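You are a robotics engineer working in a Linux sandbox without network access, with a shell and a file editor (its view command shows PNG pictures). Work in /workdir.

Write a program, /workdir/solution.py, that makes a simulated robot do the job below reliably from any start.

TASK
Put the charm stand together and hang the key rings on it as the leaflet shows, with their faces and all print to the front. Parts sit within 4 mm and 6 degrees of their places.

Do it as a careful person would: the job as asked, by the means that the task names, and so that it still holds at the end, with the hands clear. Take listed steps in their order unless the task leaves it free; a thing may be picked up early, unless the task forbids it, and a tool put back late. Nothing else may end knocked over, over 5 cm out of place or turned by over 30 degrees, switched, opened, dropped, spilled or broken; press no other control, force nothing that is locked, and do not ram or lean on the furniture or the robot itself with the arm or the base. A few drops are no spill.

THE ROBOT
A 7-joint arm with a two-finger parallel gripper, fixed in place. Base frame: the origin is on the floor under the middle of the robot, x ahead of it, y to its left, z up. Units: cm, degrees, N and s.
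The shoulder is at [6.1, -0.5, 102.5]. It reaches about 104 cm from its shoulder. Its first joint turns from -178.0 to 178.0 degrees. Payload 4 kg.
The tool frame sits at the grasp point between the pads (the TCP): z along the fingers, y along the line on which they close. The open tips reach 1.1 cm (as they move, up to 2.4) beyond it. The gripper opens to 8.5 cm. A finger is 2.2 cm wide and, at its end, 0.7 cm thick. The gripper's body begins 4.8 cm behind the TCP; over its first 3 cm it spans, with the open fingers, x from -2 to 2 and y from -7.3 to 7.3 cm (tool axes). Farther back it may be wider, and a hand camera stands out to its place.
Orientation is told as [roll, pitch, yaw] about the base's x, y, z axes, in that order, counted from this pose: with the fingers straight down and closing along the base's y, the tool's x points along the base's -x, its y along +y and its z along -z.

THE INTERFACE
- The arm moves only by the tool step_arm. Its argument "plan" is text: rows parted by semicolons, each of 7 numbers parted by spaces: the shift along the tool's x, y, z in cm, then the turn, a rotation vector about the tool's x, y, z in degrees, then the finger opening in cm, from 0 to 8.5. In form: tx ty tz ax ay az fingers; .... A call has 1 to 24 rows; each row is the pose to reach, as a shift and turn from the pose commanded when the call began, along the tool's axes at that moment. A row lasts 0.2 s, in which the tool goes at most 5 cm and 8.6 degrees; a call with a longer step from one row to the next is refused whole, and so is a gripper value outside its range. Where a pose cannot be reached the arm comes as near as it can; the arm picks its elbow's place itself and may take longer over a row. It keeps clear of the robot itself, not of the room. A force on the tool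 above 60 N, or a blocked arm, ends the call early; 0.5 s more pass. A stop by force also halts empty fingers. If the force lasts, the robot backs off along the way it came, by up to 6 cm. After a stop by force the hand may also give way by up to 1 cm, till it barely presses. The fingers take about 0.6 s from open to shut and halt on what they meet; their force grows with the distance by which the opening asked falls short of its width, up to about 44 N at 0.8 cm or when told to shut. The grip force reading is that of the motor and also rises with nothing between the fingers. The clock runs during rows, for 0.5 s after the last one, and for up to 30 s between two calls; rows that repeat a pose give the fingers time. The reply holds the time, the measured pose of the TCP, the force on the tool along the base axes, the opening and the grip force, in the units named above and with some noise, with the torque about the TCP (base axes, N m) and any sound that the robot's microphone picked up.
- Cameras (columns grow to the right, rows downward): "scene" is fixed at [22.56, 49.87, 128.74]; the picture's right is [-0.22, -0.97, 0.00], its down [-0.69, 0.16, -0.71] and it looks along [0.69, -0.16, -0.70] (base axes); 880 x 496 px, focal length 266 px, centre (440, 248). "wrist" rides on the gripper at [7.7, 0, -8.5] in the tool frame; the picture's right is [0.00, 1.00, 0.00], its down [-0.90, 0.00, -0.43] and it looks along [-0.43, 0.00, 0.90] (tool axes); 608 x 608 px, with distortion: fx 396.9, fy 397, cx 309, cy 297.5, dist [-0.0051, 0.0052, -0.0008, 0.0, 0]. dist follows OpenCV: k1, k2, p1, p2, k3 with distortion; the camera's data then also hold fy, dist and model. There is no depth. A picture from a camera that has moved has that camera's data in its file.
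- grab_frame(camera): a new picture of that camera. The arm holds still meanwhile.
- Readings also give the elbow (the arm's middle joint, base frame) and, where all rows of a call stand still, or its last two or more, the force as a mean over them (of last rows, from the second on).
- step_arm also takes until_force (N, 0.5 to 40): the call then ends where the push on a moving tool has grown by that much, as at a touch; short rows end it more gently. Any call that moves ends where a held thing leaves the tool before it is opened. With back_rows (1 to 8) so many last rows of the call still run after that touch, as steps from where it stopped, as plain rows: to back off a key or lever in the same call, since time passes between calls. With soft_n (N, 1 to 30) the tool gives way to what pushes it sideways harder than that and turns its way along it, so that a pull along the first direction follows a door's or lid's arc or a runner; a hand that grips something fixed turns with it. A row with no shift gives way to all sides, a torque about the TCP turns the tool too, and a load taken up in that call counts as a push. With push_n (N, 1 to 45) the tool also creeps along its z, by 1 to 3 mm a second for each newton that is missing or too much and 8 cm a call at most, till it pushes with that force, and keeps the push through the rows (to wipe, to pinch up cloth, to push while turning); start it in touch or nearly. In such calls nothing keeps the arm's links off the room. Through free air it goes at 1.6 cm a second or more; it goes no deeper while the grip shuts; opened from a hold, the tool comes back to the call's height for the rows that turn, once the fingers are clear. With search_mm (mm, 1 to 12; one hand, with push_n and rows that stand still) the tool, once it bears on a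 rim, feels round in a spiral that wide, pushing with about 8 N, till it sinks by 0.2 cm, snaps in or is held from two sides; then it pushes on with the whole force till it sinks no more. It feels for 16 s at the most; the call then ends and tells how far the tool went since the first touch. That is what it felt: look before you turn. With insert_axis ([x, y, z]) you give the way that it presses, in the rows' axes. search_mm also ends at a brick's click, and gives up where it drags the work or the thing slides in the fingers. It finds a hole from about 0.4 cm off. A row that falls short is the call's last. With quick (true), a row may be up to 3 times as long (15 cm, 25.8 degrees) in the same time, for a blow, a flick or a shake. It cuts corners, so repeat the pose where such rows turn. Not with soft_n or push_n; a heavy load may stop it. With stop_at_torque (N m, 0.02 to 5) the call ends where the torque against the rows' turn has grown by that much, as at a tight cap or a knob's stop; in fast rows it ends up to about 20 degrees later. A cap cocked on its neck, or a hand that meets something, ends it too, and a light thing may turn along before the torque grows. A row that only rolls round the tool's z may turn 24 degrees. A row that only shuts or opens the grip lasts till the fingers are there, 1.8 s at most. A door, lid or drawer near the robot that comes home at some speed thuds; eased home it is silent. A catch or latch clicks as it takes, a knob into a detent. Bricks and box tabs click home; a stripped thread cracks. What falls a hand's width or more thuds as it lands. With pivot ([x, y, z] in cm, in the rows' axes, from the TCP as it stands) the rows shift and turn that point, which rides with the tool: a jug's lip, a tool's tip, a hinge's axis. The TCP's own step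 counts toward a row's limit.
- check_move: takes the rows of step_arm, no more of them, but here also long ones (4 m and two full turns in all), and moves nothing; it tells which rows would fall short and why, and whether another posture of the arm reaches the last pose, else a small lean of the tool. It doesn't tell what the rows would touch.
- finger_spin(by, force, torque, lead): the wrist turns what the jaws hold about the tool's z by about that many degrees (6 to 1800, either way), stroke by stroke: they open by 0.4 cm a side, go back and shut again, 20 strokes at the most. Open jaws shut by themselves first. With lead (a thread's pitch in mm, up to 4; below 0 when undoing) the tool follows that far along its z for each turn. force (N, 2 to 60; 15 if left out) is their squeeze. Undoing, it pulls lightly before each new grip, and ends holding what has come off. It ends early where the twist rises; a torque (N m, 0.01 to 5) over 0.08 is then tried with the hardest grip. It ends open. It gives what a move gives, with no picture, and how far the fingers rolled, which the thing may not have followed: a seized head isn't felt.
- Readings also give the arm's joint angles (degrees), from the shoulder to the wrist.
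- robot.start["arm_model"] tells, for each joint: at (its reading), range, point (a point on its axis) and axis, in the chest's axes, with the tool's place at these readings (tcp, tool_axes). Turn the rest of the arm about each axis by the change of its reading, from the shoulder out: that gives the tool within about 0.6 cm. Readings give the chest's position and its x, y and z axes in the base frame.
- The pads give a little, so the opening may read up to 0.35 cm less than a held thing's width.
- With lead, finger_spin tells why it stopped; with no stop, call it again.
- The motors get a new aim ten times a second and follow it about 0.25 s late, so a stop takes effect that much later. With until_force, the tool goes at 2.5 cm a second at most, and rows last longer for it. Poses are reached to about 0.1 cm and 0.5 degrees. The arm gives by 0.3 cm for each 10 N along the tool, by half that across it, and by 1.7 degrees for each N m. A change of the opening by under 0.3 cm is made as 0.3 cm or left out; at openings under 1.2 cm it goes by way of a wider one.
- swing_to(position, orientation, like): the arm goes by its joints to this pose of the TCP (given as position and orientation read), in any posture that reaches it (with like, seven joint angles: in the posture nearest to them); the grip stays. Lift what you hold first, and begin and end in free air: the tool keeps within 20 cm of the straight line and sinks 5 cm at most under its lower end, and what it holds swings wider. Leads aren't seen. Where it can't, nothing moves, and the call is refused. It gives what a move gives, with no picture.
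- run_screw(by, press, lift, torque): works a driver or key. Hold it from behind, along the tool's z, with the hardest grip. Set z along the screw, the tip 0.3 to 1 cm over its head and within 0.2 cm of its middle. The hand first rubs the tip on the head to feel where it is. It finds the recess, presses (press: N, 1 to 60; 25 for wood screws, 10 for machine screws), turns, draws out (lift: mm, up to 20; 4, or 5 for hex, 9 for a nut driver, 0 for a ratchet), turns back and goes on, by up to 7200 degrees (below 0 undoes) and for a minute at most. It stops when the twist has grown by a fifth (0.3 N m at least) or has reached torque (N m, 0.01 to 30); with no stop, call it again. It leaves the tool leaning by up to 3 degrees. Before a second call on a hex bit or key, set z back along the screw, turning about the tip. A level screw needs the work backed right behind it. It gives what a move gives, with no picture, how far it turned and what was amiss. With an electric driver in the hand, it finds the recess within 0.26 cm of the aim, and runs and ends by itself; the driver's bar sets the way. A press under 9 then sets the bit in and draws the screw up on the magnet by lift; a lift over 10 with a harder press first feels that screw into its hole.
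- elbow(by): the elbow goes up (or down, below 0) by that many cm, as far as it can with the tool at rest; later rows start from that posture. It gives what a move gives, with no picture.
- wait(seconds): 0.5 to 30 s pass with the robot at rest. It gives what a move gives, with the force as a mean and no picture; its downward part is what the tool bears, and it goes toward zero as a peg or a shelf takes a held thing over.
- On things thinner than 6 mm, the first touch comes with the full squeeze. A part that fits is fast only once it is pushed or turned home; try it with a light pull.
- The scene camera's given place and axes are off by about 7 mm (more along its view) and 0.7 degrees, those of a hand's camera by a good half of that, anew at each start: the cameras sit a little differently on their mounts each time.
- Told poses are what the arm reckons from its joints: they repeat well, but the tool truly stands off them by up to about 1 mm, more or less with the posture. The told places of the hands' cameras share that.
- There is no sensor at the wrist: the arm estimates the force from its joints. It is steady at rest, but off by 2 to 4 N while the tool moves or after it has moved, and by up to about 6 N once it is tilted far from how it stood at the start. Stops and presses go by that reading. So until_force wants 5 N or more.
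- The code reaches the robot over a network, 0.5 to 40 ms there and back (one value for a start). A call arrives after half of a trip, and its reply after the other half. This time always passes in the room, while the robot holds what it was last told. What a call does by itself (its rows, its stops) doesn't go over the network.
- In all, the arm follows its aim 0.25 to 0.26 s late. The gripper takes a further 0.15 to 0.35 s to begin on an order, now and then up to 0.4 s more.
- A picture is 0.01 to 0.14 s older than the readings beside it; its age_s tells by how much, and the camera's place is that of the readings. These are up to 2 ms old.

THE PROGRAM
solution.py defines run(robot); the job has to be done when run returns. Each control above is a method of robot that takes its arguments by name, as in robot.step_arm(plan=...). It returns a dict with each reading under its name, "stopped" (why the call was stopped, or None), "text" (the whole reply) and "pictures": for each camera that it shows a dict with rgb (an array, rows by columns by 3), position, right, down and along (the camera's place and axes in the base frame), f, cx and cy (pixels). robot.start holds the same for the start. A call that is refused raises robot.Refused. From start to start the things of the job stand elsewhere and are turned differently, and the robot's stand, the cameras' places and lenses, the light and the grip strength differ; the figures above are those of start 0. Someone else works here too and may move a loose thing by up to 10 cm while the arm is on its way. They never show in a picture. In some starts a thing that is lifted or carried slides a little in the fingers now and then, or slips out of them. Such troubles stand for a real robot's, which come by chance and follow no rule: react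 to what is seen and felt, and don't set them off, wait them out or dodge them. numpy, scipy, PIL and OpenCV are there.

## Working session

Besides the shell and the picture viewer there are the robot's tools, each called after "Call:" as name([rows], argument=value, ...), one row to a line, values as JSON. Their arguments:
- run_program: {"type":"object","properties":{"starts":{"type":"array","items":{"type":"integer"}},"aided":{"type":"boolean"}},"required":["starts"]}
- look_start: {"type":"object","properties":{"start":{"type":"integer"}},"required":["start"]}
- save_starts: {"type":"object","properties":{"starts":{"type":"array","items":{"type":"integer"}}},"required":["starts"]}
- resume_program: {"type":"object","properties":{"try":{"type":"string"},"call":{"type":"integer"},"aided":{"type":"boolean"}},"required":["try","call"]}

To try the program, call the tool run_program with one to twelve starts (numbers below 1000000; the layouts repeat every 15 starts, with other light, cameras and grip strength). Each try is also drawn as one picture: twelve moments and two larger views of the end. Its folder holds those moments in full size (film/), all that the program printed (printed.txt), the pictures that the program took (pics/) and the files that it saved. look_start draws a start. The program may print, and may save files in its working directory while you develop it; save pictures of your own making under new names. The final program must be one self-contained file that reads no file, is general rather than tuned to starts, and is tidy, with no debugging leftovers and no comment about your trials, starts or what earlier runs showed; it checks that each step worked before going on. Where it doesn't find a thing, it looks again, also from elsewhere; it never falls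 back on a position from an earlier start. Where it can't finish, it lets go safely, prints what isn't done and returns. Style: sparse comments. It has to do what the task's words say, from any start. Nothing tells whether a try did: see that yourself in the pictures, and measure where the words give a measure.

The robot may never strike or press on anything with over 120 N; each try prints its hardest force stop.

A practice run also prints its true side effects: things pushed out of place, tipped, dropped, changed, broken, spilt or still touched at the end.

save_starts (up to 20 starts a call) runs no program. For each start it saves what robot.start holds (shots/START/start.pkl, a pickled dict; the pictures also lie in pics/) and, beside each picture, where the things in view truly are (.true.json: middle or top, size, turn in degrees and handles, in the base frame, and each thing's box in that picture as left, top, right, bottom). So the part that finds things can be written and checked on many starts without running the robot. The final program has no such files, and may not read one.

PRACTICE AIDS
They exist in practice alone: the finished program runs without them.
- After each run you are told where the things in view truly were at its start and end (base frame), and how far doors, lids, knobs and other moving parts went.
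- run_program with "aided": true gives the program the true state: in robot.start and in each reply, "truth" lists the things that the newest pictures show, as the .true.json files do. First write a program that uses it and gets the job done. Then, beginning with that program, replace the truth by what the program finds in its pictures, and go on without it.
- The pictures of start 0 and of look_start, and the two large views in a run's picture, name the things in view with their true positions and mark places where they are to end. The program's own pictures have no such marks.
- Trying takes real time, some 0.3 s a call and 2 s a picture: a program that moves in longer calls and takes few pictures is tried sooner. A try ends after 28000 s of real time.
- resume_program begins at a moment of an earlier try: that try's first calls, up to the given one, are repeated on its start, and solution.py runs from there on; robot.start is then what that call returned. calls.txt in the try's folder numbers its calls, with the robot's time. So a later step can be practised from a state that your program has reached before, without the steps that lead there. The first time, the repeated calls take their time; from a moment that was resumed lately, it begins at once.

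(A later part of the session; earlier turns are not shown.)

```bash
cd /workdir; sed -n 960,1620p solution.py
```

```text
        heap = Heap(views, shape, tint, middle, things)
        found += [rated(T, 0.3) for T in heap.guesses(16)]
        R = max(found, key=lambda f: f[0])[2][:3, :3]
        found += [rated(heap.place(R @ turn(X * roll))[1], 0.3) for roll in range(0, 360, 15)]
    _, share, T = max(found, key=lambda f: f[0])
    _, turned_share, T = rated(right_way_round(views, shape, T, others, hints[0]), 0.3)
    return T if max(share, turned_share) > 0.7 else None


# ---------------------------------------------------------------- the arm

SHOULDER = np.array([6.0, 0.0, 102.5])
WRIST_BACK, UPPER_ARM, FOREARM = 31.0, 42.08, 31.43
REACH = (24.8, 72.0)
LENS = frame((7.7, 0, -8.45), np.array([[0, -0.9027, -0.4303], [1, 0, 0], [0, -0.4303, 0.9027]]))


def aim(p, azimuth, tilt):
    """Tool frame at p: fingers leaning by `tilt` from straight down towards `azimuth`, camera uppermost."""
    return frame(p, turn(Z * azimuth) @ turn(Y * (180 - tilt)) @ np.diag([-1.0, -1.0, 1.0]))


def aim_eye(eye, azimuth, tilt):
    T = aim((0, 0, 0), azimuth, tilt)
    return frame(eye - carry(T, LENS[:3, 3])) @ T


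def bearing(p):
    return np.degrees(np.arctan2(p[1] - SHOULDER[1], p[0] - SHOULDER[0]))


def reach_margin(T):
    """By how much (cm) the arm, elbow up, can take that tool frame; below 0 if it can't."""
    wrist = T[:3, 3] - WRIST_BACK * T[:3, 2] - SHOULDER
    d = norm(wrist)
    way = wrist / d
    up = Z - way * way[2]
    a = np.arccos(np.clip((d * d + FOREARM ** 2 - UPPER_ARM ** 2) / (2 * d * FOREARM), -1, 1))
    bend = np.degrees(np.arccos(np.clip((way * np.cos(a) - up / norm(up) * np.sin(a)) @ T[:3, 2], -1, 1)))
    return min(REACH[1] - d, d - REACH[0], (112 - bend) / 3)


def between(A, B, t):
    return A @ nudge(gap(A, B) * t)


class Chain:
    """The arm's joints, to foresee the postures that a path leads to."""

    def __init__(self, start):
        model = start['arm_model']
        chest = frame(start['chest position'], np.array(start['chest axes']).T)
        self.at, self.range = np.array(model['at']), np.array(model['range'])
        self.points, self.axes = carry(chest, model['point']), np.array(model['axis']) @ chest[:3, :3].T
        self.tool = chest @ frame(model['tcp'], np.array(model['tool_axes']).T)

    def pose(self, q):
        G, points, axes = np.eye(4), [], []
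        for p, axis, angle in zip(self.points, self.axes, q - self.at):
            points.append(carry(G, p))
            axes.append(G[:3, :3] @ axis)
            R = turn(axis * angle)
            G = G @ frame(p - R @ p, R)
        return G @ self.tool, np.array(points), np.array(axes)

    def follow(self, q, poses):
        """Joint angles and points at each pose, as the joints move the least."""
        angles, joints = [], []
        for goal in poses:
            T, points, axes = self.pose(q)
            J = np.r_[np.cross(axes, T[:3, 3] - points).T / 100, axes.T]
            error = np.r_[(goal[:3, 3] - T[:3, 3]) / 100, np.radians(turn_of(goal[:3, :3] @ T[:3, :3].T))]
            q = q + np.degrees(J.T @ np.linalg.solve(J @ J.T + 1e-4 * np.eye(6), error))
            angles.append(q)
            joints.append(points)
        return np.array(angles), np.array(joints)

    def postures(self, T):
        """Joint angles for T, with the elbow up or some way to either side and the wrist bent either way."""
        found = []
        for side in (0, 0.6, -0.6, 1, -1, 1.3, -1.3):
            q = np.array([bearing(T[:3, 3]) + 60 * side, 40 * abs(side), 70 * side, 95, -40 * side, 60, 10 * side])
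            found.append(self.follow(q, [between(self.pose(q)[0], T, min(t, 1)) for t in np.arange(0.1, 1.4, 0.1)])[0][-1])
        return [wrap(q) for q in found] + [wrap(q * (1, 1, 1, 1, 1, -1, 1) + (0, 0, 0, 0, 180, 0, 180)) for q in found]


class Arm:
    """Moves and pictures. `T` is where the tool truly is by the camera's reckoning, `span` the width of its load."""

    def __init__(self, robot):
        self.robot, self.chain = robot, Chain(robot.start)
        self.parent, self.root, self.seat = None, self, np.eye(4)
        self.mount, self.lens, self.bias, self.cast = np.eye(4), None, np.eye(4), np.ones(3, np.float32)
        self.note(robot.start)
        self.grip, self.span = min(self.width, 8.5), 0

    def note(self, reading):
        self.told = tool_frame(reading)
        self.aimed = self.told
        self.width = reading['width']
        self.force = np.array(reading['ft_force'], float)
        self.q, self.text = np.array(reading['joint angles'], float), reading['text']
        return reading

    @property
    def T(self):
        return self.told @ self.bias

    @property
    def slipped(self):
        return self.width < self.span - 0.5

    def plan(self, poses):
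        """The rows as text; their turns run on beyond half a turn."""
        rows = np.array([[*gap(self.aimed @ self.bias, T), self.grip] for T in poses])
        for before, now in zip(rows[:, 3:6], rows[1:, 3:6]):
            if norm(now - before) > 200:
                now *= 1 - 360 / norm(now)
        return '; '.join(' '.join('%.3f' % v for v in row) for row in rows)

    def reaches(self, poses):
        """Whether the arm, from its present posture, can go through these poses."""
        picks = np.unique(np.linspace(0, len(poses) - 1, 24).round().astype(int))
        try:
            return 'fall short' not in self.robot.check_move(plan=self.plan([poses[i] for i in picks]))['text']
        except self.robot.Refused:
            return False

    def rows(self, poses, free=True, **options):
        """Rows count from the pose last aimed at; in free air that reckoning is drawn towards the readings."""
        reading = self.note(self.robot.step_arm(plan=self.plan(poses), **options))
        if self.slipped:
            raise Trouble('the load slipped out of the fingers')
        aimed = poses[-1] @ inv(self.bias)
        d = gap(aimed, self.told)
        if not (reading['stopped'] or 'push_n' in options or 'out of reach' in self.text):
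            resting = free and len(poses) > 2 and np.allclose(poses[-1], poses[-3])
            self.aimed = between(aimed, self.told, resting * (0.3 if norm(d[:3]) < 0.15 and norm(d[3:]) < 0.55 else 0.9))
        return reading

    def trace(self, waypoints, step, angle):
        """Rows along the waypoints, starting and ending gently."""
        points = [self.aimed @ self.bias, *waypoints]
        gaps = [gap(A, B) for A, B in zip(points, points[1:])]
        ends = np.r_[0, np.cumsum([max(norm(d[:3]) / step, norm(d[3:]) / angle, 1e-6) for d in gaps])]
        pace = np.ones(1)
        while pace.sum() < ends[-1]:
            i = np.arange(len(pace) + 1)
            pace = np.minimum(1.0, 0.4 * (1 + np.minimum(i, i[::-1])))
        out = []
        for s in np.cumsum(pace) / pace.sum() * ends[-1]:
            k = min(np.searchsorted(ends, s, 'right'), len(gaps)) - 1
            out.append(points[k] @ nudge(gaps[k] * (s - ends[k]) / (ends[k + 1] - ends[k])))
        return out

    def move(self, *waypoints, step=4.0, angle=7.0, rest=2, free=True, **options):
        """True if the move ran to its end."""
        poses = self.trace(waypoints, step, angle)
        poses += poses[-1:] * rest
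        while poses:
            count = len(poses) if len(poses) <= 22 else min(22, len(poses) - 4)
            part, poses = poses[:count], poses[count:]
            d = gap(self.aimed @ self.bias, part[0])
            if norm(d[:3]) > 4.9 or norm(d[3:]) > 8.5:
                part.insert(0, part[0] @ nudge(gap(part[0], self.aimed @ self.bias) / 2))
            if self.rows(part, free, **options)['stopped'] or span([self.T, part[-1]])[-1] > 5:
                return False
        return True

    def fingers(self, opening):
        self.grip = opening
        self.rows([self.aimed @ self.bias] * 3, free=False)

    def repose(self, T, kind):
        """Swings to T in that kind of posture, if need be by way of a pose in which the wrist is straight."""
        azimuth = np.clip(bearing(T[:3, 3]), 0, 35)
        straight = aim(SHOULDER * (1, 1, 0) + 64 * heading(azimuth) + 123 * Z, azimuth, 66)
        last = T, self.chain.postures(T)[kind]
        detour = [(straight, self.q), (straight, self.chain.postures(straight)[kind]), last]
        return self.swing(*last) and np.abs(self.q - last[1])[4:].max() < 90 or all(self.swing(*leg) for leg in detour)

    def swing(self, T, posture):
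        """False if the arm finds no way there."""
        orientation = Rotation.from_matrix(T[:3, :3] @ DOWNWARD).as_euler('xyz', degrees=True).tolist()
        try:
            self.note(self.robot.swing_to(position=T[:3, 3].tolist(), orientation=orientation, like=posture.tolist()))
        except self.robot.Refused:
            return False
        return True

    def picture(self):
        view = View(self.robot.grab_frame(camera='wrist')['pictures']['wrist'], self.told, self.width, self.mount)
        view.cast = self.cast
        if self.lens is not None:
            view.tool = view.cam @ inv(self.lens)
            view.remount(self.mount)
            self.bias = inv(self.told) @ view.tool
        return view


# ---------------------------------------------------------------- the table and what is on it

def misfit(shape, A, B):
    """Shift of the shape's middle and its turn from frame A to frame B."""
    d = gap(A @ frame(shape.middle), B @ frame(shape.middle))
    return d * (1, 1, 1, 1, 1, shape is not DISH)


class Thing:
    """A shape whose frame is kept relative to what carries it; `place` is where on the base it has been set.

    A part that is `lost` may lie as in one of the `hints`; `missed` lists the grasps that have failed on it."""

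    def __init__(self, name, shape, local=None, parent=None, colour=None):
        self.name, self.shape, self.local, self.parent, self.colour = name, shape, local, parent, colour
        self.place, self.lost, self.fallen, self.tint = None, False, False, None
        self.hints, self.missed = [], []

    @property
    def hung(self):
        return self.shape in (CAT, BEAR) and self.place is not None

    @property
    def T(self):
        return self.local if self.parent is None else self.parent.T @ self.local

    @property
    def root(self):
        return self if self.parent is None else self.parent.root

    @property
    def known(self):
        return self.root.T is not None and not (self.lost and self.hints)

    @property
    def seat(self):
        """Its frame within its root's."""
        return np.eye(4) if self.parent is None else self.parent.seat @ self.local

    def seated(self, slack=0.4):
        d = misfit(self.shape, self.place, self.local)
        return max(norm(d[:2]), d[2], norm(d[3:]) / 13) < slack

    def put(self, T, parent=None):
        self.parent, self.local = parent, T if parent is None else inv(parent.T) @ T


class World:
    def __init__(self):
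        self.things = []

    def add(self, *args, **options):
        self.things.append(Thing(*args, **options))
        return self.things[-1]

    def family(self, root):
        return [t for t in self.things if t.root is root]

    def whole(self, root):
        """The shape of a thing with all that it carries and that can't swing."""
        return group([(t.shape, t.seat) for t in self.family(root) if not t.hung])

    def solids(self, without=()):
        return [(t.T, t.shape.boxes) for t in self.things if t not in without and t.known]


def distances(solids, P, r):
    """How far spheres are from the solids and the table, up to 4 cm."""
    least = np.minimum(P[..., 2] - r - TABLE, 4.0)
    for T, boxes in solids:
        lo, hi = (boxes[:, 0] - boxes[:, 1]).min(0), (boxes[:, 0] + boxes[:, 1]).max(0)
        near = norm(P - carry(T, (lo + hi) / 2)) - r - norm(hi - lo) / 2 < least
        if near.any():
            least[near] = np.minimum(least[near], box_distance(P[near], T, boxes) - (r + 0 * least)[near])
    return least


def clearance(solids, balls, poses):
    """For each pose, the least distance of the spheres, given in the tool's frame."""
    return distances(solids, np.array([carry(T, balls[:, :3]) for T in poses]), balls[:, 3]).min(1)


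def path_poses(waypoints, step=1.0):
    poses = [waypoints[0]]
    for A, B in zip(waypoints, waypoints[1:]):
        d = gap(A, B)
        count = int(np.ceil((norm(d[:3]) + 0.25 * norm(d[3:])) / step + 1e-6))
        poses += [A @ nudge(d * (i + 1) / count) for i in range(count)]
    return poses


def raised(T, z):
    """T lifted to that height, and drawn in if the arm's reach asks for it."""
    T = shift(z=max(0, z - T[2, 3])) @ T
    for _ in range(30):
        wrist = T[:3, 3] - WRIST_BACK * T[:3, 2] - SHOULDER
        if norm(wrist) < REACH[1]:
            break
        T = frame(-heading(bearing(wrist + SHOULDER))) @ T
    return T


def span(poses):
    """The way gone at each pose, a degree counting as a quarter of a centimetre."""
    steps = [gap(A, B) for A, B in zip(poses, poses[1:])]
    return np.cumsum([0] + [norm(d[:3]) + 0.25 * norm(d[3:]) for d in steps])


def halfway(A, B):
    """A tool frame between two; a large turn goes by way of the camera's being uppermost."""
    if norm(gap(A, B)[3:]) < 110:
        return between(A, B, 0.5)
    p = (A[:3, 3] + B[:3, 3]) / 2
    x, y, z = A[:3, 2] + B[:3, 2] + 0.5 * heading(bearing(p))
    return aim(p, np.degrees(np.arctan2(y, x)), np.degrees(np.arctan2(np.hypot(x, y), -z)))


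def route(solids, balls, start, goal, margin=2.5):
    """Waypoints from start to goal that keep clear and within reach."""
    options = [[goal]]
    for out, back in itertools.product((0, 7), repeat=2):
        first, last = start @ shift(z=-out), goal @ shift(z=-back)
        for z in np.arange(min(first[2, 3], last[2, 3]), 124, 4):
            A, B = raised(first, z), raised(last, z)
            middle = halfway(A, B)
            outward = heading(bearing(middle[:3, 3]))
            options += [[first, A, frame(outward * d) @ middle, B, last, goal] for d in (0, -7, 7, -14)]
    ends = 0.8 * clearance(solids, balls, [start, goal]) - 0.05
    reach = min(0, reach_margin(start), reach_margin(goal)) - 0.3
    best = -np.inf, None
    for waypoints in sorted(options, key=lambda option: span([start, *option])[-1]):
        if min(map(reach_margin, path_poses([start, *waypoints], 6))) < reach:
            continue
        poses = path_poses([start, *waypoints], 2)
        gone = span(poses)
        need = np.minimum(margin, np.minimum(ends[0] + 0.15 * gone, ends[1] + 0.15 * (gone[-1] - gone)))
        room = clearance(solids, balls, poses)
        if (room - need).min() >= 0:
            return waypoints
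        if room.min() > min(0.5, *ends) - 0.3:
            best = max(best, (np.minimum(room - need, 0).min(), waypoints), key=lambda b: b[0])
    if best[1] is None:
        raise Trouble('there is no clear way for the arm')
    return best[1]


# ---------------------------------------------------------------- ways to take and set a part
< truncated lines 348-388 >
...laced[-1] @ shift(z=-STANDOFF)]

    def room_to_take(self, shape, start, solids):
        """The least of the room and the reach that are left; below 0 if the hand can't do it."""
        taking = self.taking(start)
        reach = min(map(reach_margin, taking))
        if reach < 0:
            return reach - 0.3
        wide, own = hand_balls(self.opening), box_distance(carry(self.grasp, BODY_BALLS[:, :3]), np.eye(4), shape.boxes)
        if (own - BODY_BALLS[:, 3]).min() < 0.3:
            return -1.0
        return min(1.5, reach, clearance(solids, wide[PAD_BALLS:], taking).min(),
                   clearance(solids, wide[:PAD_BALLS], taking).min() * 8 + 1)

    def room_to_set(self, site, solids):
        setting = self.setting(site)
        reach = min(map(reach_margin, setting))
        if reach < 0:
            return reach - 0.3
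        return min(1.5, reach, clearance(solids, hand_balls(self.width + 0.4)[PAD_BALLS:], setting).min())

    def room_to_open(self, site, solids):
        return clearance(solids, hand_balls(self.opening)[:PAD_BALLS], self.setting(site)[-2:]).min() * 8 + 1

    def merit(self, room):
        return room if room < 0 else room / (1 + self.cost)


def figure_eight(along, across, rounds):
    """Rockings of growing width."""
    phase = np.linspace(0, 2 * np.pi, 23)[:, None]
    return [width * (np.sin(phase) * along + np.sin(2 * phase) * across) for width in 0.17 * np.arange(1, rounds + 1)]


PANEL_SWAYS = figure_eight((1, 0, 0, 0, 0, 0), (0, 0.3, 0, 0, 0, 0), 2)
BOARD_SWAYS = figure_eight((1, 0, 0, 0, 0, 0), (0, 0, 0, 0, 0, 4), 6)
SMALL_SWAYS = figure_eight((0, 1, 0, 0, 0, 0), (0.7, 0, 0, 0, 0, 0), 3)


def from_above(grasp, seat, depth):
    hover = shift(z=depth + LOOSE) @ seat
    return [hover @ frame(-4 * grasp[:3, 2]), hover, shift(z=depth + 0.3) @ seat, seat]


def straight_down(seat):
    return [shift(z=z) @ seat for z in (5, 3.5, 1.3, 0)]


def heel_first(grasp, seat):
    """The tab's far corner dips into the slot and slides to its end; then the panel comes upright."""
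    steps = [(-0.4, TAB + 0.3, 6), (-0.4, TAB - 0.45, 6), (0.12, TAB - 0.45, 6), (0.06, TAB - 0.55, 0)]
    tipped = [seat @ frame((0, 3.5 + y, z), turn(X * -tip)) @ shift(y=-3.5) for y, z, tip in steps]
    return from_above(grasp, seat, TAB)[:2] + tipped + [seat]


def onto_peg(seat, lean):
    """The ring passes the peg's head on its axis, and then sinks onto it; it leans about where it will bear."""
    steps = [(-5.5, 0.2, HANG + 1.0), (-2.4, 0.2, HANG), (-0.45, 0.15, HANG), (-0.45, 0.05, 0.05)]
    bearing_z = RING_Z + RING_R
    return [seat @ frame((x, y, bearing_z + z), turn(X * lean)) @ shift(z=-bearing_z) for y, x, z in steps]


def edge_on(tilt):
    """A cost for grasps in which the camera sees little of a flat part's faces."""
    return max(0, 1 - abs(tilt - 37) / 19)


def ways(shape, seat):
    """Ways for a part that stands upright."""
    if shape is PANEL:
        for (tilt, height), askew in itertools.product(((50, 7.5), (60, 8.5), (40, 10.5)), range(-8, 9, 2)):
            grasp, cost = pinch((0, -3.0, height), 90, tilt, 2 * HALF, 1.3), abs(tilt - 50) / 40 + askew ** 2
            yield Way(grasp, 2 * HALF, 2.0, heel_first(grasp, seat), cost, PANEL_SWAYS, grasp @ frame(R=turn(X * askew)))
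    elif shape in (RAIL, HEADER):
        floors = (1.35, 1.8) if shape is RAIL else (HEADER_TOP - 3.0, HEADER_TOP - 2.1)
        for azimuth, tilt, floor in itertools.product((0, 180), (10, 18, 26, 34, 42, 50), floors):
            grasp, cost = low_pinch(floor, azimuth, tilt, 2 * HALF, 1.0), abs(tilt - 28) / 40 + 3 * (floor > floors[0])
            yield Way(grasp, 2 * HALF, 1.2, from_above(grasp, seat, LAP), cost, BOARD_SWAYS)
    elif shape is TAG:
        for tilt in (56, 50, 22, 40):
            grasp = low_pinch(2.1, 90, tilt, 5.0, 1.0)
            yield Way(grasp, 5.0, 1.4, from_above(grasp, seat, TAG_DEPTH), edge_on(tilt), SMALL_SWAYS)
    elif shape is DISH:
        for tilt, azimuth, spin in itertools.product((25, 35, 45, 55, 65), range(-75, 91, 15), range(30, 121, 15)):
            grasp = low_pinch(RECESS_DEPTH + 0.3, azimuth, tilt, 2 * DISH_R, 0.7)
            path = from_above(grasp, seat @ frame(R=turn(Z * (spin - azimuth))), RECESS_DEPTH)
            cost = abs(tilt - 33) / 40 + abs(spin - 80) / 100 + abs(azimuth - 10) / 300
            yield Way(grasp, 2 * DISH_R, 1.6, path, cost, SMALL_SWAYS)
    else:
        for tilt, hanging in itertools.product((56, 50, 45, 28, 24, 20, 17, 14, 11, 8), (42, 36, 30)):
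            width, floor = (3.77, 1.3) if shape is CAT else (4.03, 1.4)
            grasp, lean = shift(y=-0.25) @ low_pinch(floor, 90, tilt, width, 0.6), max(0, hanging - tilt)
            yield Way(grasp, width, 1.0, onto_peg(seat, lean), lean / 30 + edge_on(tilt), standoff=shift(z=6) @ grasp)


# ---------------------------------------------------------------- ways for a part that has fallen

def axes_of(y, z):
    return np.c_[np.cross(y, z), y, z]


def pinch_sites(shape):
    """Where the finger tips may go: the deepest point, the line of closing, the side they come from, and the width."""
    if shape is RAIL:
        yield (0, -1.8, PEG_Z), X, -Y, 5.8
    for side in (-1, 1):
        if shape is PANEL:
            yield from [((-side * HALF, 2.2, z), Y, side * X, 6.0) for z in (15.0, 18.0)]
        elif shape in (RAIL, HEADER):
            top = 2 * shape.middle[2]
            for x in (0, -5, 5, -9.5, 9.5) + (-2, 2) * (shape is HEADER):
                yield (x, -side * HALF, top / 2), Z, side * Y, top
                yield (x, 0, top / 2 + side * (top / 2 - 1.8)), Y, side * Z, 2 * HALF
            yield from [((side * 11.3, 0, z), Y, side * X, 2 * HALF) for z in ((1.6,) if shape is RAIL else (1.2, 3.9, 6.6))]
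        elif shape is DISH:
            yield from [(Z * (0.8 if side > 0 else DISH_TOP), heading(a), side * Z, 2 * DISH_R) for a in range(0, 180, 30)]
        elif shape is TAG:
            yield (0, -side * 0.15, 2.7), X, side * Y, 5.0
        else:
            yield (0, -side * 0.39, 1.7), X, side * Y, 3.82


def holds(shape):
    """Ways to take a part that lies anyhow. A board taken by its faces may roll as the fingers close."""
    for point, closing, side, width in pinch_sites(shape):
        site = frame(point, axes_of(closing, side))
        lever = abs(point[0]) if shape in (RAIL, HEADER) else 0.3 * point[2] if shape is PANEL else 0
        rolls = (0, -13, 13, -26, 26) if shape is RAIL and side[2] else (0,)
        for azimuth, lean, roll in itertools.product((0, 180), (-45, -30, -15, 0, 15, 25, 35, 45, 55), rolls):
            grasp = low_pinch(0.08, azimuth, lean, width, 0.7)
            take = site @ frame(0.9 * Z, turn(X * roll)) @ shift(z=-0.9) @ grasp
            play, cost = min(1.2 + abs(roll) / 40, 8.5 - width), abs(lean) / 60 + lever / 4 + (roll / 15) ** 2
            yield Way(site @ grasp, width, play, [], cost, take=take)


def ways_from_fallen(shape, seat):
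    """Ways that take a part as it lies, straight to its seat."""
    for hold in holds(shape):
        grasp = hold.grasp
        from_front = grasp[1, 2] > 0 and grasp[2, 2] < 0 and grasp[2, 0] < 0
        if shape is PANEL and grasp[2, 2] <= 0:
            yield hold.along(heel_first(grasp, seat), PANEL_SWAYS)
        elif shape in (RAIL, HEADER) and hold.width < 1 and grasp[2, 2] < -0.5 and abs(grasp[0, 3]) < 7:
            yield hold.along(from_above(grasp, seat, LAP), BOARD_SWAYS, 1)
        elif shape is TAG and from_front:
            yield hold.along(from_above(grasp, seat, TAG_DEPTH), SMALL_SWAYS)
        elif shape in (CAT, BEAR) and from_front:
            yield hold.along(onto_peg(seat, 0), cost=abs(grasp[1, 2] - 0.8))


def rests(shape):
    """Frames in which a part is let go so that it comes to lie better, and how it then lies; the best come first.

    Panels go on the base, rails and the header on top of the panels, small parts on the panels' holder."""
    if shape is PANEL:
        yield [(frame((9.5, 0, BASE_TOP + HALF), axes_of(side * Y, -X)),) * 2 for side in (-1, 1)]
    elif shape in (RAIL, HEADER):
        y, z = (1.0, 0.0) if shape is RAIL else (1.7, RAIL_TOP - LAP)
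        middle = (-1.0, SLOT_Y + y, BASE_TOP - TAB + PANEL_TOP + HALF + z)
        for back, top in ((Z, -Y), (-Z, -Y), (-Z, Y), (Z, Y)):
            yield [(frame(middle, axes_of(back, top)) @ shift(z=-shape.middle[2]),) * 2]
    else:
        def tipped(spin, tilt, yaw):
            T = frame(R=turn(Z * yaw)) @ frame(2.5 * Y * (shape is not DISH), turn(X * tilt) @ turn(Z * spin))
            return shift(z=PANEL_BLOCK_TOP - carry(T, shape.outline)[:, 2].min()) @ T

        if shape is DISH:
            yield [(tipped(spin, 0, 0),) * 2 for spin in range(0, 360, 30)]
            yield [(tipped(spin, -50, 0), tipped(spin, 0, 0)) for spin in range(0, 360, 30)]
        else:
            for spin, tilt in ((180, 90), (180, 60), (180, 35), (180, 22), (0, 90)):
                yield [(tipped(spin, tilt, yaw), tipped(spin, 90, yaw)) for yaw in (0, -30, 30)]


# ---------------------------------------------------------------- sliding the base round
# One finger goes into a slot, the other outside the base's end.

WALL, WALL_OPENING, WALL_DEPTH = 1.82, 2.5, 0.55
WALL_GRASPS = [pinch((end * (13.5 - WALL / 2), 2.5, BASE_TOP), azimuth, 10, WALL, WALL_DEPTH)
               for end in (-1, 1) for azimuth in (90, -90)]


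class Slides:
    """The cheapest ways to slide the base to each place (yaw, x, y) of a grid round where it is."""

    def __init__(self, base, solids):
        self.solids, self.maps, self.middle = solids, {}, base[:2, 3]
        span = np.arange(-15.0, 15.1)
        self.places = np.stack(np.meshgrid(yaw_of(base) + np.arange(0, 360, 5), base[0, 3] + span, base[1, 3] + span,
                                           indexing='ij'), -1)
        feet = [carry(T, boxes[:, 0] + boxes[:, 1] * (x, y, -1)) for T, boxes in [*solids, (base, BASE.boxes)]
                for x in (-1, 1) for y in (-1, 1)]
        self.fence = ConvexHull(np.concatenate(feet)[:, :2]).equations
        self.room = self.base_room(self.places)
        self.start = (0, len(span) // 2, len(span) // 2)
        self.least = min(0.7, self.room[self.start] - 0.05)
        toll = np.array([self.toll(self.places, grasp, self.room) for grasp in WALL_GRASPS])
        node = np.arange(toll.size).reshape(toll.shape)
        links = [(node, np.roll(node, 1, 1), 1.3)] + [(node, np.roll(node, k, 0), 0) for k in (1, 2)]
        links += [(node[:, :, 1:], node[:, :, :-1], 1), (node[..., 1:], node[..., :-1], 1),
                  (node[:, :, 1:, 1:], node[:, :, :-1, :-1], 1.4), (node[:, :, 1:, :-1], node[:, :, :-1, 1:], 1.4)]
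        edges = []
        for a, b, length in links:
            both = toll.flat[a.ravel()] + toll.flat[b.ravel()]
            cost = both * length / 2 if length else both + 30
            edges.append(np.c_[a.ravel(), b.ravel(), cost][np.isfinite(cost)])
        a, b, cost = np.concatenate(edges).T
        graph = sparse.csr_matrix((cost, (a.astype(int), b.astype(int))), (toll.size, toll.size))
        cost, self.before, _ = dijkstra(graph, False, node[(slice(None), *self.start)], True, min_only=True)
        self.costs = cost.reshape(toll.shape)

    @staticmethod
    def spot(places, p):
        """Where a point of the base comes to, as x + iy."""
        return places[..., 1] + 1j * places[..., 2] + np.exp(1j * np.radians(places[..., 0])) * (p[0] + 1j * p[1])

    def distance(self, places, p):
        level = round(p[2])
        if level not in self.maps:
            grid = self.middle + np.moveaxis(np.mgrid[-45:45:0.4, -45:45:0.4], 0, -1)
            P = np.dstack([grid, np.full(grid.shape[:2], TABLE + level)])
            self.maps[level] = np.min([box_distance(P, T, boxes) for T, boxes in self.solids], 0)
            if level <= 1:
                inside = -(grid @ self.fence[:, :2].T + self.fence[:, 2]).max(2)
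                self.maps[level] = np.minimum(self.maps[level], inside + 4)
        at = (self.spot(places, p) - self.middle @ (1, 1j) + 45.2 + 45.2j) / 0.4
        return self.maps[level][at.real.astype(int).clip(0, 224), at.imag.astype(int).clip(0, 224)]

    def base_room(self, places):
        rim = [(x, y, 1) for x in np.linspace(-13.5, 13.5, 19) for y in (-8.5, 8.5)]
        rim += [(x, y, 1) for x in (-13.5, 13.5) for y in np.linspace(-7, 7, 10)]
        return np.min([self.distance(places, p) for p in rim], 0)

    def toll(self, places, grasp, room):
        """The cost of a centimetre there with that grasp; infinite where it can't be."""
        balls = [(0, y, z, r) for z, side, r in ((0.5, 1.8, 1.2), (-3, 3.5, 1.8), (-6.5, 5, 2.1)) for y in (-side, side)]
        balls += [(0, 0, -z, 4) for z in (10, 14, 18, 22)] + [(8.2, 0, -9.6, 2), (-4.9, 0, -10, 2), (5.7, 0, -15, 5)]
        hand = np.min([self.distance(places, carry(grasp, b[:3])) - b[3] for b in balls], 0)
        wrist = self.spot(places, carry(grasp, -WRIST_BACK * Z)) - SHOULDER[:2] @ (1, 1j)
        facing = self.spot(places * (1, 0, 0), grasp[:3, 0])
        free = (room > self.least) & (hand > 0.6) & (np.abs(wrist) < REACH[1] - 1)
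        free &= np.abs(np.angle(facing / wrist, deg=True)) < 140
        return np.where(free, 1 + (2 / np.maximum(np.minimum(room, hand), 0.4)) ** 2, np.inf)

    def goals(self, count):
        """Grid indices of places with the front half to the robot, from where the top can be reached."""
        radial = self.spot(self.places, (0, 0)) - SHOULDER[:2] @ (1, 1j)
        skew = wrap(self.places[..., 0] + 90 - np.angle(radial, deg=True))
        top = self.spot(self.places, (-22, 6.6)) - SHOULDER[:2] @ (1, 1j)
        cost = 0.15 * self.costs.min(0) + ((skew - 38) / 6) ** 2 + np.maximum(np.abs(top) - 62, 0) ** 2
        cost += 8 * np.maximum(2.5 - self.room, 0) + np.maximum(58 - np.abs(radial), 0) ** 2
        for _ in range(count):
            best = np.unravel_index(cost.argmin(), cost.shape)
            if np.isfinite(cost[best]):
                yield best
                d = self.places - self.places[best]
                cost[np.hypot(norm(d[..., 1:]), wrap(d[..., 0]) / 3) < 3.5] = np.inf

    def frame(self, index):
        yaw, x, y = self.places[index]
        return flat(x, y, yaw)

    def legs(self, goal):
        """For each grasp on the way to the goal: that grasp and the base's frames."""
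        nodes = [np.ravel_multi_index((self.costs[(slice(None), *goal)].argmin(), *goal), self.costs.shape)]
        while self.before[nodes[0]] >= 0:
            nodes.insert(0, self.before[nodes[0]])
        legs = []
        for mode, cells in itertools.groupby(zip(*np.unravel_index(nodes, self.costs.shape)), lambda cell: cell[0]):
            path = np.array([self.places[cell[1:]] for cell in cells])
            path[:, 0] = np.unwrap(path[:, 0], period=360)
            for _ in range(3):
                path[1:-1] = (path[:-2] + 2 * path[1:-1] + path[2:]) / 4
            if len(path) > 1:
```

```bash
cd /workdir; sed -n 1305,1350p solution.py; echo ......; sed -n 1620,1950p solution.py
```

```text
# ---------------------------------------------------------------- ways to take and set a part

STANDOFF = 7.0
LOOSE = 1.5
FORK = 1.3
RING_PUSH = aim((0, -0.09, RING_Z + 0.7), 90, 60) @ shift(x=-1.05, z=-tip_reach(FORK))


def pinch(point, azimuth, tilt, width, inset):
    """Tool frame whose pads, at that opening, meet `point` at `inset` behind their tips."""
    return aim(point, azimuth, tilt) @ shift(z=inset - tip_reach(width))


def low_pinch(floor, azimuth, tilt, width, inset):
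    """A pinch on the z axis whose lowest corner is at `floor`."""
    height = floor + inset * np.cos(np.radians(tilt)) + 0.95 * abs(np.sin(np.radians(tilt)))
    return pinch(Z * height, azimuth, tilt, width, inset)


class Way:
    """A grasp, in the part's frame, and the part's frames on its way in, within that of the site where it is set.

    The hand comes from `standoff` and closes at `take`, which is askew to the grasp where room or reach is short.
    Where the part catches, it is rocked by the `sways`."""

    def __init__(self, grasp, width, play, path, cost, sways=(), take=None, standoff=None):
        self.grasp, self.width, self.opening, self.path, self.cost = grasp, width, width + play, path, cost
        self.sways, self.release = sways, width + (0.9 if len(sways) else 0.35)
        self.doubt = 1.15 if sways is BOARD_SWAYS else 0.35
        self.take = grasp if take is None else take
        self.standoff = self.take @ shift(z=-STANDOFF) if standoff is None else standoff

    def along(self, path, sways=(), cost=0):
        return Way(self.grasp, self.width, self.opening - self.width, path, self.cost + cost, sways, self.take)

    def taking(self, start):
        standoff, take = start @ self.standoff, start @ self.take
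        return [standoff, between(standoff, take, 0.5), take, shift(z=3.5) @ take]

    def setting(self, site):
        placed = [site @ T @ self.grasp for T in self.path]
        return placed + [placed[-1] @ shift(z=-STANDOFF)]

    def room_to_take(self, shape, start, solids):
        """The least of the room and the reach that are left; below 0 if the hand can't do it."""
......
            if len(path) > 1:
                legs.append((WALL_GRASPS[mode], [flat(x, y, yaw) for yaw, x, y in path]))
        return legs


# ---------------------------------------------------------------- the job

LOOKOUTS = [(55, 42, 124, 35), (30, 36, 122, 25), (30, 60, 126, 42), (8, 62, 126, 42), (0, 45, 122, 32)]
DETOURS = [(0, 0, 0, 0), (9, -5, 4, 3), (-9, 4, -3, -4)]
SLIPS = steps_grid(x=(-0.1, 0, 0.1), z=np.arange(-4, 0.6, 0.1), b=np.arange(-10, 10.1))
TWISTS = steps_grid(y=np.arange(-0.9, 1.0, 0.1), b=(-2.5, 0, 2.5), c=np.arange(-30, 31, 3))
JOLTS = steps_grid(**dict.fromkeys('xyz', np.arange(-0.45, 0.5, 0.15)))
MISFITS = steps_grid(x=np.arange(-0.6, 0.7, 0.2), y=np.arange(-0.6, 0.7, 0.2), z=np.arange(0, 1.7, 0.2), b=(-4, -2, 0, 2, 4))
SCANT, BRUSH = 0.03, -0.29
CHARM_COLOURS = ('orange', 'yellow', 'green', 'blue')


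def lookout(azimuth, radius, height, tilt):
    return aim_eye(SHOULDER * (1, 1, 0) + heading(azimuth) * radius + Z * height, azimuth, tilt)


class Job:
    def __init__(self, robot):
        self.arm, self.world = Arm(robot), World()
        add = self.world.add
        self.base = add('base', BASE)
        self.panel_block, self.board_block = add('panel holder', PANEL_BLOCK), add('rail holder', BOARD_BLOCK)
        self.tag_block, self.rack = add('tag holder', TAG_BLOCK), add('key ring holder', RACK)
        self.panels = [add('side panel', PANEL, T, self.panel_block) for T in PANEL_SEATS]
        self.boards = [add(name, shape, T, self.board_block) for name, shape, T in
                       zip(('rail', 'rail', 'header'), (RAIL, RAIL, HEADER), BOARD_SEATS)]
        self.tag = add('price tag', TAG, TAG_SEAT, self.tag_block)
        self.dishes = [add(colour + ' dish', DISH, colour=colour) for colour in ('pink', 'green')]
        self.charms = [add('key ring', CAT, shift(x, y, 0.4), self.rack) for x, y in RACK_SLOTS]
        self.leaflet = add('leaflet', LEAFLET)
        self.pots = [add('pot', POT, colour=colour) for colour in ('red', 'teal')]
        self.scenery = [self.leaflet, *self.pots]
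        self.sites = [self.base, self.panel_block, self.board_block, self.tag_block, self.rack]
        self.parts = [*self.panels, *self.boards, *self.dishes, self.tag, *self.charms]
        self.load, self.way, self.held, self.home, self.laying = None, None, None, None, False

    # ---- seeing

    def find(self, root, plan):
        shape, rest, yaws, where = self.world.whole(root), flat(0, 0, 0), range(0, 360, 3), 1.0
        if root is self.leaflet:
            rest, yaws, where = LEAFLET_REST, range(-120, 0, 2), norm(plan.grid - SHOULDER[:2]) > 72
        elif root.colour:
            tint = plan.mean(TABLE + root.shape.P[0, 2], lambda v, uv: v.sample(uv, tinted(v, root.colour, 0.3)))
            P = np.dstack([plan.grid, np.full(tint.shape, TABLE + 2)])
            others = self.world.solids([root])
            yaws, where = [0], (cv2.blur(tint, (11, 11)) > 0.4) & (distances(others, P, 0) > 1)
        guesses = plan.guesses(shape, rest, yaws, 6, where)
        if root in (self.rack, self.tag_block):
            guesses = [T for T in both_ways(guesses) if T[:3, 1] @ (T[:3, 3] - SHOULDER) > 0]
        if root is self.leaflet:
            guesses = [T @ shift(x) for T in guesses for x in (-3, 0, 3)]
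        return best_fit(plan.views, shape, guesses, 0.5)

    def sort_charms(self, views):
        """Two key rings of each colour, told by the order of their hues."""
        hues = []
        for charm in self.charms:
            P = carry(charm.T, list(itertools.product((-1.4, -1.1, -0.8, 0.8, 1.1, 1.4), (-0.2, 0, 0.2), (2, 2.4, 2.8))))
            colours = np.concatenate([v.sample(uv)[v.open_at(uv)] for v, uv in [(v, v.project(P)) for v in views]])
            hue, strength, _ = cv2.cvtColor(colours[None] / 255, cv2.COLOR_RGB2HSV)[0].T
            hues.append(np.median((hue[strength >= np.median(strength)] + 30) % 360))
        for rank, i in enumerate(np.argsort(hues)):
            self.charms[i].colour = CHARM_COLOURS[rank // 2]
            self.charms[i].name = self.charms[i].colour + ' key ring'
            self.charms[i].shape = BEAR if self.charms[i].colour in ('yellow', 'blue') else CAT

    def overview(self, attempt):
        """Pictures of the whole table, from other places at each attempt."""
        arm, views = self.arm, []
        if self.load is None:
            arm.grip = 8.5
        self.rise()
        arm.repose(self.perch(), 0)
        for spot in np.add(LOOKOUTS, DETOURS[attempt]) + np.multiply((0, 8, 8, 0), self.load is not None):
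            self.travel(raised(lookout(*spot), 0))
            views.append(arm.picture())
        return views

    def close_views(self, middle, distance, eyes):
        """Pictures from three sides, not those of the `eyes` so far, that show the most of what lies round `middle`."""
        solids, options, chosen = self.world.solids(), [], []
        around = middle + steps_grid(x=(-5, 0, 5), y=(-5, 0, 5), z=[1])[:, :3]
        for side, tilt, d in itertools.product(range(-45, 46, 15), (20, 35, 50, 65, 80), (distance, distance - 5)):
            back = -aim(middle, bearing(middle) + side, tilt)[:3, :3] @ LENS[:3, :3] @ (0, -0.2, 0.98)
            T = aim_eye(middle + d * back, bearing(middle) + side, tilt)
            if reach_margin(T) > 1 and carry(T, -WRIST_BACK * Z)[0] > 0 and clearance(solids, hand_balls(8.5), [T])[0] > 3:
                hidden = np.any([blocked(middle + d * back, around, *solid) for solid in solids], 0).mean()
                options.append((hidden + abs(side) / 500 + tilt / 300 + (d < distance) / 20, middle + d * back, T))
        for _ in range(min(3, len(options))):
            _, eye, T = min(options, key=lambda o: o[0] - min([0.5] + [norm(o[1] - e) / distance for e in eyes]))
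            eyes.append(eye)
            chosen.append(T)
        self.arm.grip, views = 8.5, []
        for T in sorted(chosen, key=lambda T: bearing(T[:3, 3])):
            with contextlib.suppress(Trouble):
                self.travel(T)
                views.append(self.arm.picture())
        return views

    def survey(self):
        arm = self.arm
        arm.move(raised(arm.T, 116))
        for attempt in range(len(DETOURS)):
            views = self.overview(attempt)
            if arm.lens is None:
                arm.mount, arm.lens = calibrate(views)
            if arm.lens is not None:
                self.take_stock(views, [t for t in self.world.things if t.parent is None])
                if all(t.known for t in self.sites + self.parts):
                    self.sort_charms(views)
                    for part in self.parts:
                        part.tint = tint_of(views, part.shape, part.T, self.world.solids([part]))
                    return arm.picture()
        raise Trouble('these were not found: ' + ', '.join(t.name for t in self.sites + self.dishes if not t.known))

    def take_stock(self, views, roots):
        plan = Plan(views)
        for root in roots:
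            T = self.find(root, plan)
            if T is not None:
                root.local, root.lost = T, False

    def seek(self):
        """Finds the things that aren't where they were; a holder that isn't found has lost its parts."""
        for attempt in range(len(DETOURS)):
            lost = [site for site in self.sites if site.lost]
            if lost:
                self.take_stock(self.overview(attempt), lost)
        if self.base.lost:
            raise Trouble('the base is not found')
        for part in self.parts:
            if part.parent in self.sites and part.parent.lost:
                self.lose(part)
        for site in self.sites:
            site.lost = False
        for part in self.parts:
            if part.lost and self.load is None:
                self.locate(part)

    def whereabouts(self, part):
        """Places to look for a part: where it was last, under that, and wherever else its colour shows."""
        likeliest, last = (carry(T, part.shape.middle) for T in (part.hints[0], part.T))
        if likeliest[2] > TABLE + 8:
            yield likeliest
        yield from [np.r_[last[:2], TABLE + 1]] * 2
        plan, radius = Plan(self.overview(0)), part.shape.radius
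        like = plan.mean(TABLE + 1, lambda v, uv: v.sample(uv, likeness(v, part.tint, radius / 2)))
        like = cv2.blur(like, (int(radius / plan.cell),) * 2) * (np.abs(norm(plan.grid - SHOULDER[:2]) - 66) < 28)
        for thing in self.parts:
            if thing.known:
                like *= box_distance(np.dstack([plan.grid, 0 * like + thing.T[2, 3]]), thing.T, thing.shape.boxes) > 2
        for _, xy in plan.peaks(like, 4, 14):
            yield np.r_[xy, TABLE + 1]

    def align(self, views, middle):
        """Makes the pictures agree with one another by the holders round `middle`."""
        world = self.world
        near = sorted(self.sites, key=lambda site: norm(site.T[:3, 3] - middle))[:3]
        frames = register(views, [(world.whole(site), site.T, world.solids(world.family(site))) for site in near])
        for site, T in zip(near, frames):
            site.local = T

    def locate(self, part):
        shape, world, eyes = part.shape, self.world, []
        for middle in self.whereabouts(part):
            views = self.close_views(middle, 24 + shape.radius, eyes)
            if not views:
                continue
            self.align(views, middle)
            T = find_fallen(views, shape, part.tint, middle, [t for t in world.things if t.known], part.hints)
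            if T is not None:
                part.local = T @ frame(R=turn(Z * -yaw_of(T) * T[2, 2] * (shape is DISH)))
                part.lost, part.fallen, part.hints = False, True, []
                return
        part.lost, part.local = False, None
        raise Trouble('the %s is not found' % part.name)

    def lose(self, part, *hints):
        part.put(part.T)
        part.place, part.lost, part.hints = None, True, [*hints, part.T]

    def look(self, root):
        """Updates where a thing stands, with all that it carries."""
        view = self.arm.picture()
        others = self.world.solids([t for t in self.world.family(root) if not t.hung])
        axes = frame(carry(root.T, root.shape.middle * (root in self.parts)))
        if root.fallen:
            T, fit = hunt([view], root.shape, root.T, (0.05, 0.05, 0.03, 0.1, 0.1, 0.2), JOLTS, others, axes, 0.6)
        else:
            T, fit = hunt([view], self.world.whole(root), root.T, (0.7, 0.7, 0.1, 0.1, 0.1, 2), NUDGES, others, axes, 0.58)
        if fit.share < (0.3 if span([root.T, T])[-1] < 0.7 and not root.fallen else 0.5):
            root.lost = True
            if root in self.parts:
                self.lose(root)
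            raise Trouble('the %s is not where it was' % root.name)
        root.local = T
        return view

    def examine(self, part, views):
        """Updates how a part sits on what carries it; False if it isn't seen there."""
        if part.hung:
            part.local = part.place @ shift(y=-0.3)
            axes, spread, steps = part.T @ shift(z=RING_Z + RING_R), (0.08, 0.4, 0.02, 0.4, 2, 8), TWISTS
        else:
            axes, spread, steps = part.T @ frame(part.shape.middle), (0.3, 0.3, 0.3, 2, 2, 2), MISFITS
        T, fit = hunt(views, part.shape, part.T, spread, steps, self.world.solids([part]), axes, 0.78)
        if fit.share > 0.55 and part.place is not None:
            part.put(T, self.base)
            if part.seated() and not part.hung:
                part.local = part.place
        return fit.share > 0.55

    def look_at_load(self, view):
        """Finds how the load sits in the fingers: it can slide and turn between the pads, mostly downwards."""
        part = self.load
        pads = view.tool @ shift(z=tip_reach(view.width) - 1)
        across = np.cross(pads[:3, 1], Z - 0.01 * pads[:3, 2])
        across /= norm(across)
        axes = frame(pads[:3, 3], np.c_[across, pads[:3, 1], np.cross(across, pads[:3, 1])])
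        if part in self.boards:
            T, fit = settle([view], part.shape, view.tool @ self.held, (0.08, 0.03, 0.15, 0.2, 0.4, 0.2), axes=axes)
        if part not in self.boards or fit.share < 0.55:
            slips = SLIPS if part in self.panels + self.boards else SLIPS[SLIPS[:, 2] > -1.7]
            T, fit = hunt([view.unmasked()], part.shape, view.tool @ self.held, (0.08, 0.03, 0.4, 0.2, 1.5, 0.2), slips, (), axes)
        d = gap(axes, T @ inv(view.tool @ self.held) @ axes)
        if fit.share < 0.55:
            return
        part.local = inv(view.tool) @ T
        if norm(d[:3]) > 0.3 or abs(d[4]) > 2.5:
            self.held = part.local

    # ---- planning

    def steps(self):
        """The leaflet's steps: the parts that may be used, and the place."""
        steps = [(self.panels, place) for place in PANEL_PLACES[::-1]]
        steps += list(zip((self.boards[1::-1], self.boards[1::-1], self.boards[2:]), BOARD_PLACES))
        steps += [([dish], DISH_PLACES[dish.colour]) for dish in self.dishes] + [([self.tag], TAG_PLACE)]
        return steps + [([c for c in self.charms if c.colour == colour], place) for colour, place in CHARM_PLACES]

    def standing(self, parts):
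        """Those that still wait where they stood; of the rails, only the one that is to go first."""
        return [p for p in parts if p.parent is not self.base and not p.fallen][:1 if parts[0].shape is RAIL else 2]

    def best_way(self, parts, place):
        """The merit, the part and the way; the merit is below 0 if the hand can't do it."""
        best = -np.inf, None, None
        for part in parts:
            solids, options = self.world.solids([part]), list(ways(part.shape, place))
            if part.fallen:
                options += ways_from_fallen(part.shape, place)
            for way in sorted(options, key=lambda way: way.cost):
                if best[0] < way.merit(1.5):
                    room = way.room_to_take(part.shape, part.T, solids) - 2 * self.has_failed(part, way)
                    if best[0] < way.merit(room):
                        room = min(room, way.room_to_set(self.base.T, solids))
                        best = max(best, (way.merit(room), part, way), key=lambda option: option[0])
        return best

    @staticmethod
    def has_failed(part, way):
        return sum(np.allclose(way.take, take) for take in part.missed) > (part.parent is not None)

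    def best_rest(self, part, site):
        """The merit, a way to lay a part down better on that site, and how it will lie there."""
        solids, shape = self.world.solids([part]), part.shape
        takes = [(way, way.room_to_take(shape, part.T, solids)) for way in holds(shape) if not self.has_failed(part, way)]
        best = -np.inf, None, None
        for choice in rests(shape):
            if best[0] > SCANT or any(span([site.T @ lying, part.T])[-1] < 8 for _, lying in choice):
                break
            for (loose, lying), (hold, room) in itertools.product(choice, takes):
                if hold.merit(room) > max(best[0], BRUSH):
                    way = hold.along(straight_down(loose))
                    merit = way.merit(min(room, way.room_to_set(site.T, solids), way.room_to_open(site.T, solids)))
                    best = max(best, (merit, way, lying), key=lambda option: option[0])
        return best

    def prospects(self, base):
        """The merit of each step if the base stood there."""
        saved = [(t, t.parent, t.local) for t in self.world.things]
        self.base.local, merits = base, []
        for parts, place in self.steps():
            value, part, way = self.best_way(self.standing(parts), place)
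            part.parent, part.local = self.base, place
            merits.append(value)
        for thing, parent, local in saved:
            thing.parent, thing.local = parent, local
        return np.array(merits)

    # ---- moving

    def route(self, start, goal, load=None, grasp=None):
        balls = hand_balls(max(self.arm.width, self.arm.grip))
        if load is not None:
            P = carry(load.local if grasp is None else inv(grasp), load.shape.outline)
            balls = np.r_[balls, np.c_[P, 0 * P[:, 0]]]
        return route(self.world.solids([load]), balls, start, goal)

    def ease(self, q, waypoints):
        """1 if the arm can follow the waypoints from that posture well off its limits and the things; less if not."""
        chain = self.arm.chain
        poses = path_poses(waypoints, 3)
        angles, joints = (a[len(poses) > 3:] for a in chain.follow(q, poses))
        limits = np.minimum(angles - chain.range[:, 0], chain.range[:, 1] - angles)[:, [0, 1, 2, 4, 5, 6]].min()
        forearm = np.array([joints[:, 3] * t + joints[:, 5] * (1 - t) for t in np.linspace(0, 1, 8)])
        room = distances(self.world.solids(), forearm, 5.5).min()
        return min(1, limits / 15, room / 3, (joints[:, 3, 2].min() - 95) / 12)

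    def perch(self):
        return lookout(bearing(self.arm.T[:3, 3]), 54, 126 + 8 * (self.load is not None), 36)

    def rise(self):
        """Takes the hand up above everything, by the way that is easiest on the joints."""
        arm, perch = self.arm, self.perch()
        if arm.T[2, 3] < perch[2, 3] - 2:
            untwisted = frame(perch[:3, 3], turn_between(arm.T[:3, 2], perch[:3, 2]) @ arm.T[:3, :3])
            goals = [raised(between(arm.T, perch, t), perch[2, 3] - 1) for t in (0.7, 0.4, 0.1)] + [untwisted]
            routes = [[arm.T, *self.route(arm.T, T, self.load)] for T in [perch, *goals] if reach_margin(T) > 0]
            best = max(routes, key=lambda way: min(0.5, self.ease(arm.q, way)) + 9 * arm.reaches(path_poses(way, 3)))
            arm.move(*best[1:], rest=3)
        if arm.T[2, 3] < perch[2, 3] - 8:
            raise Trouble('the arm was stopped on its way up')

    def limber(self, waypoints, enough=1.0):
```

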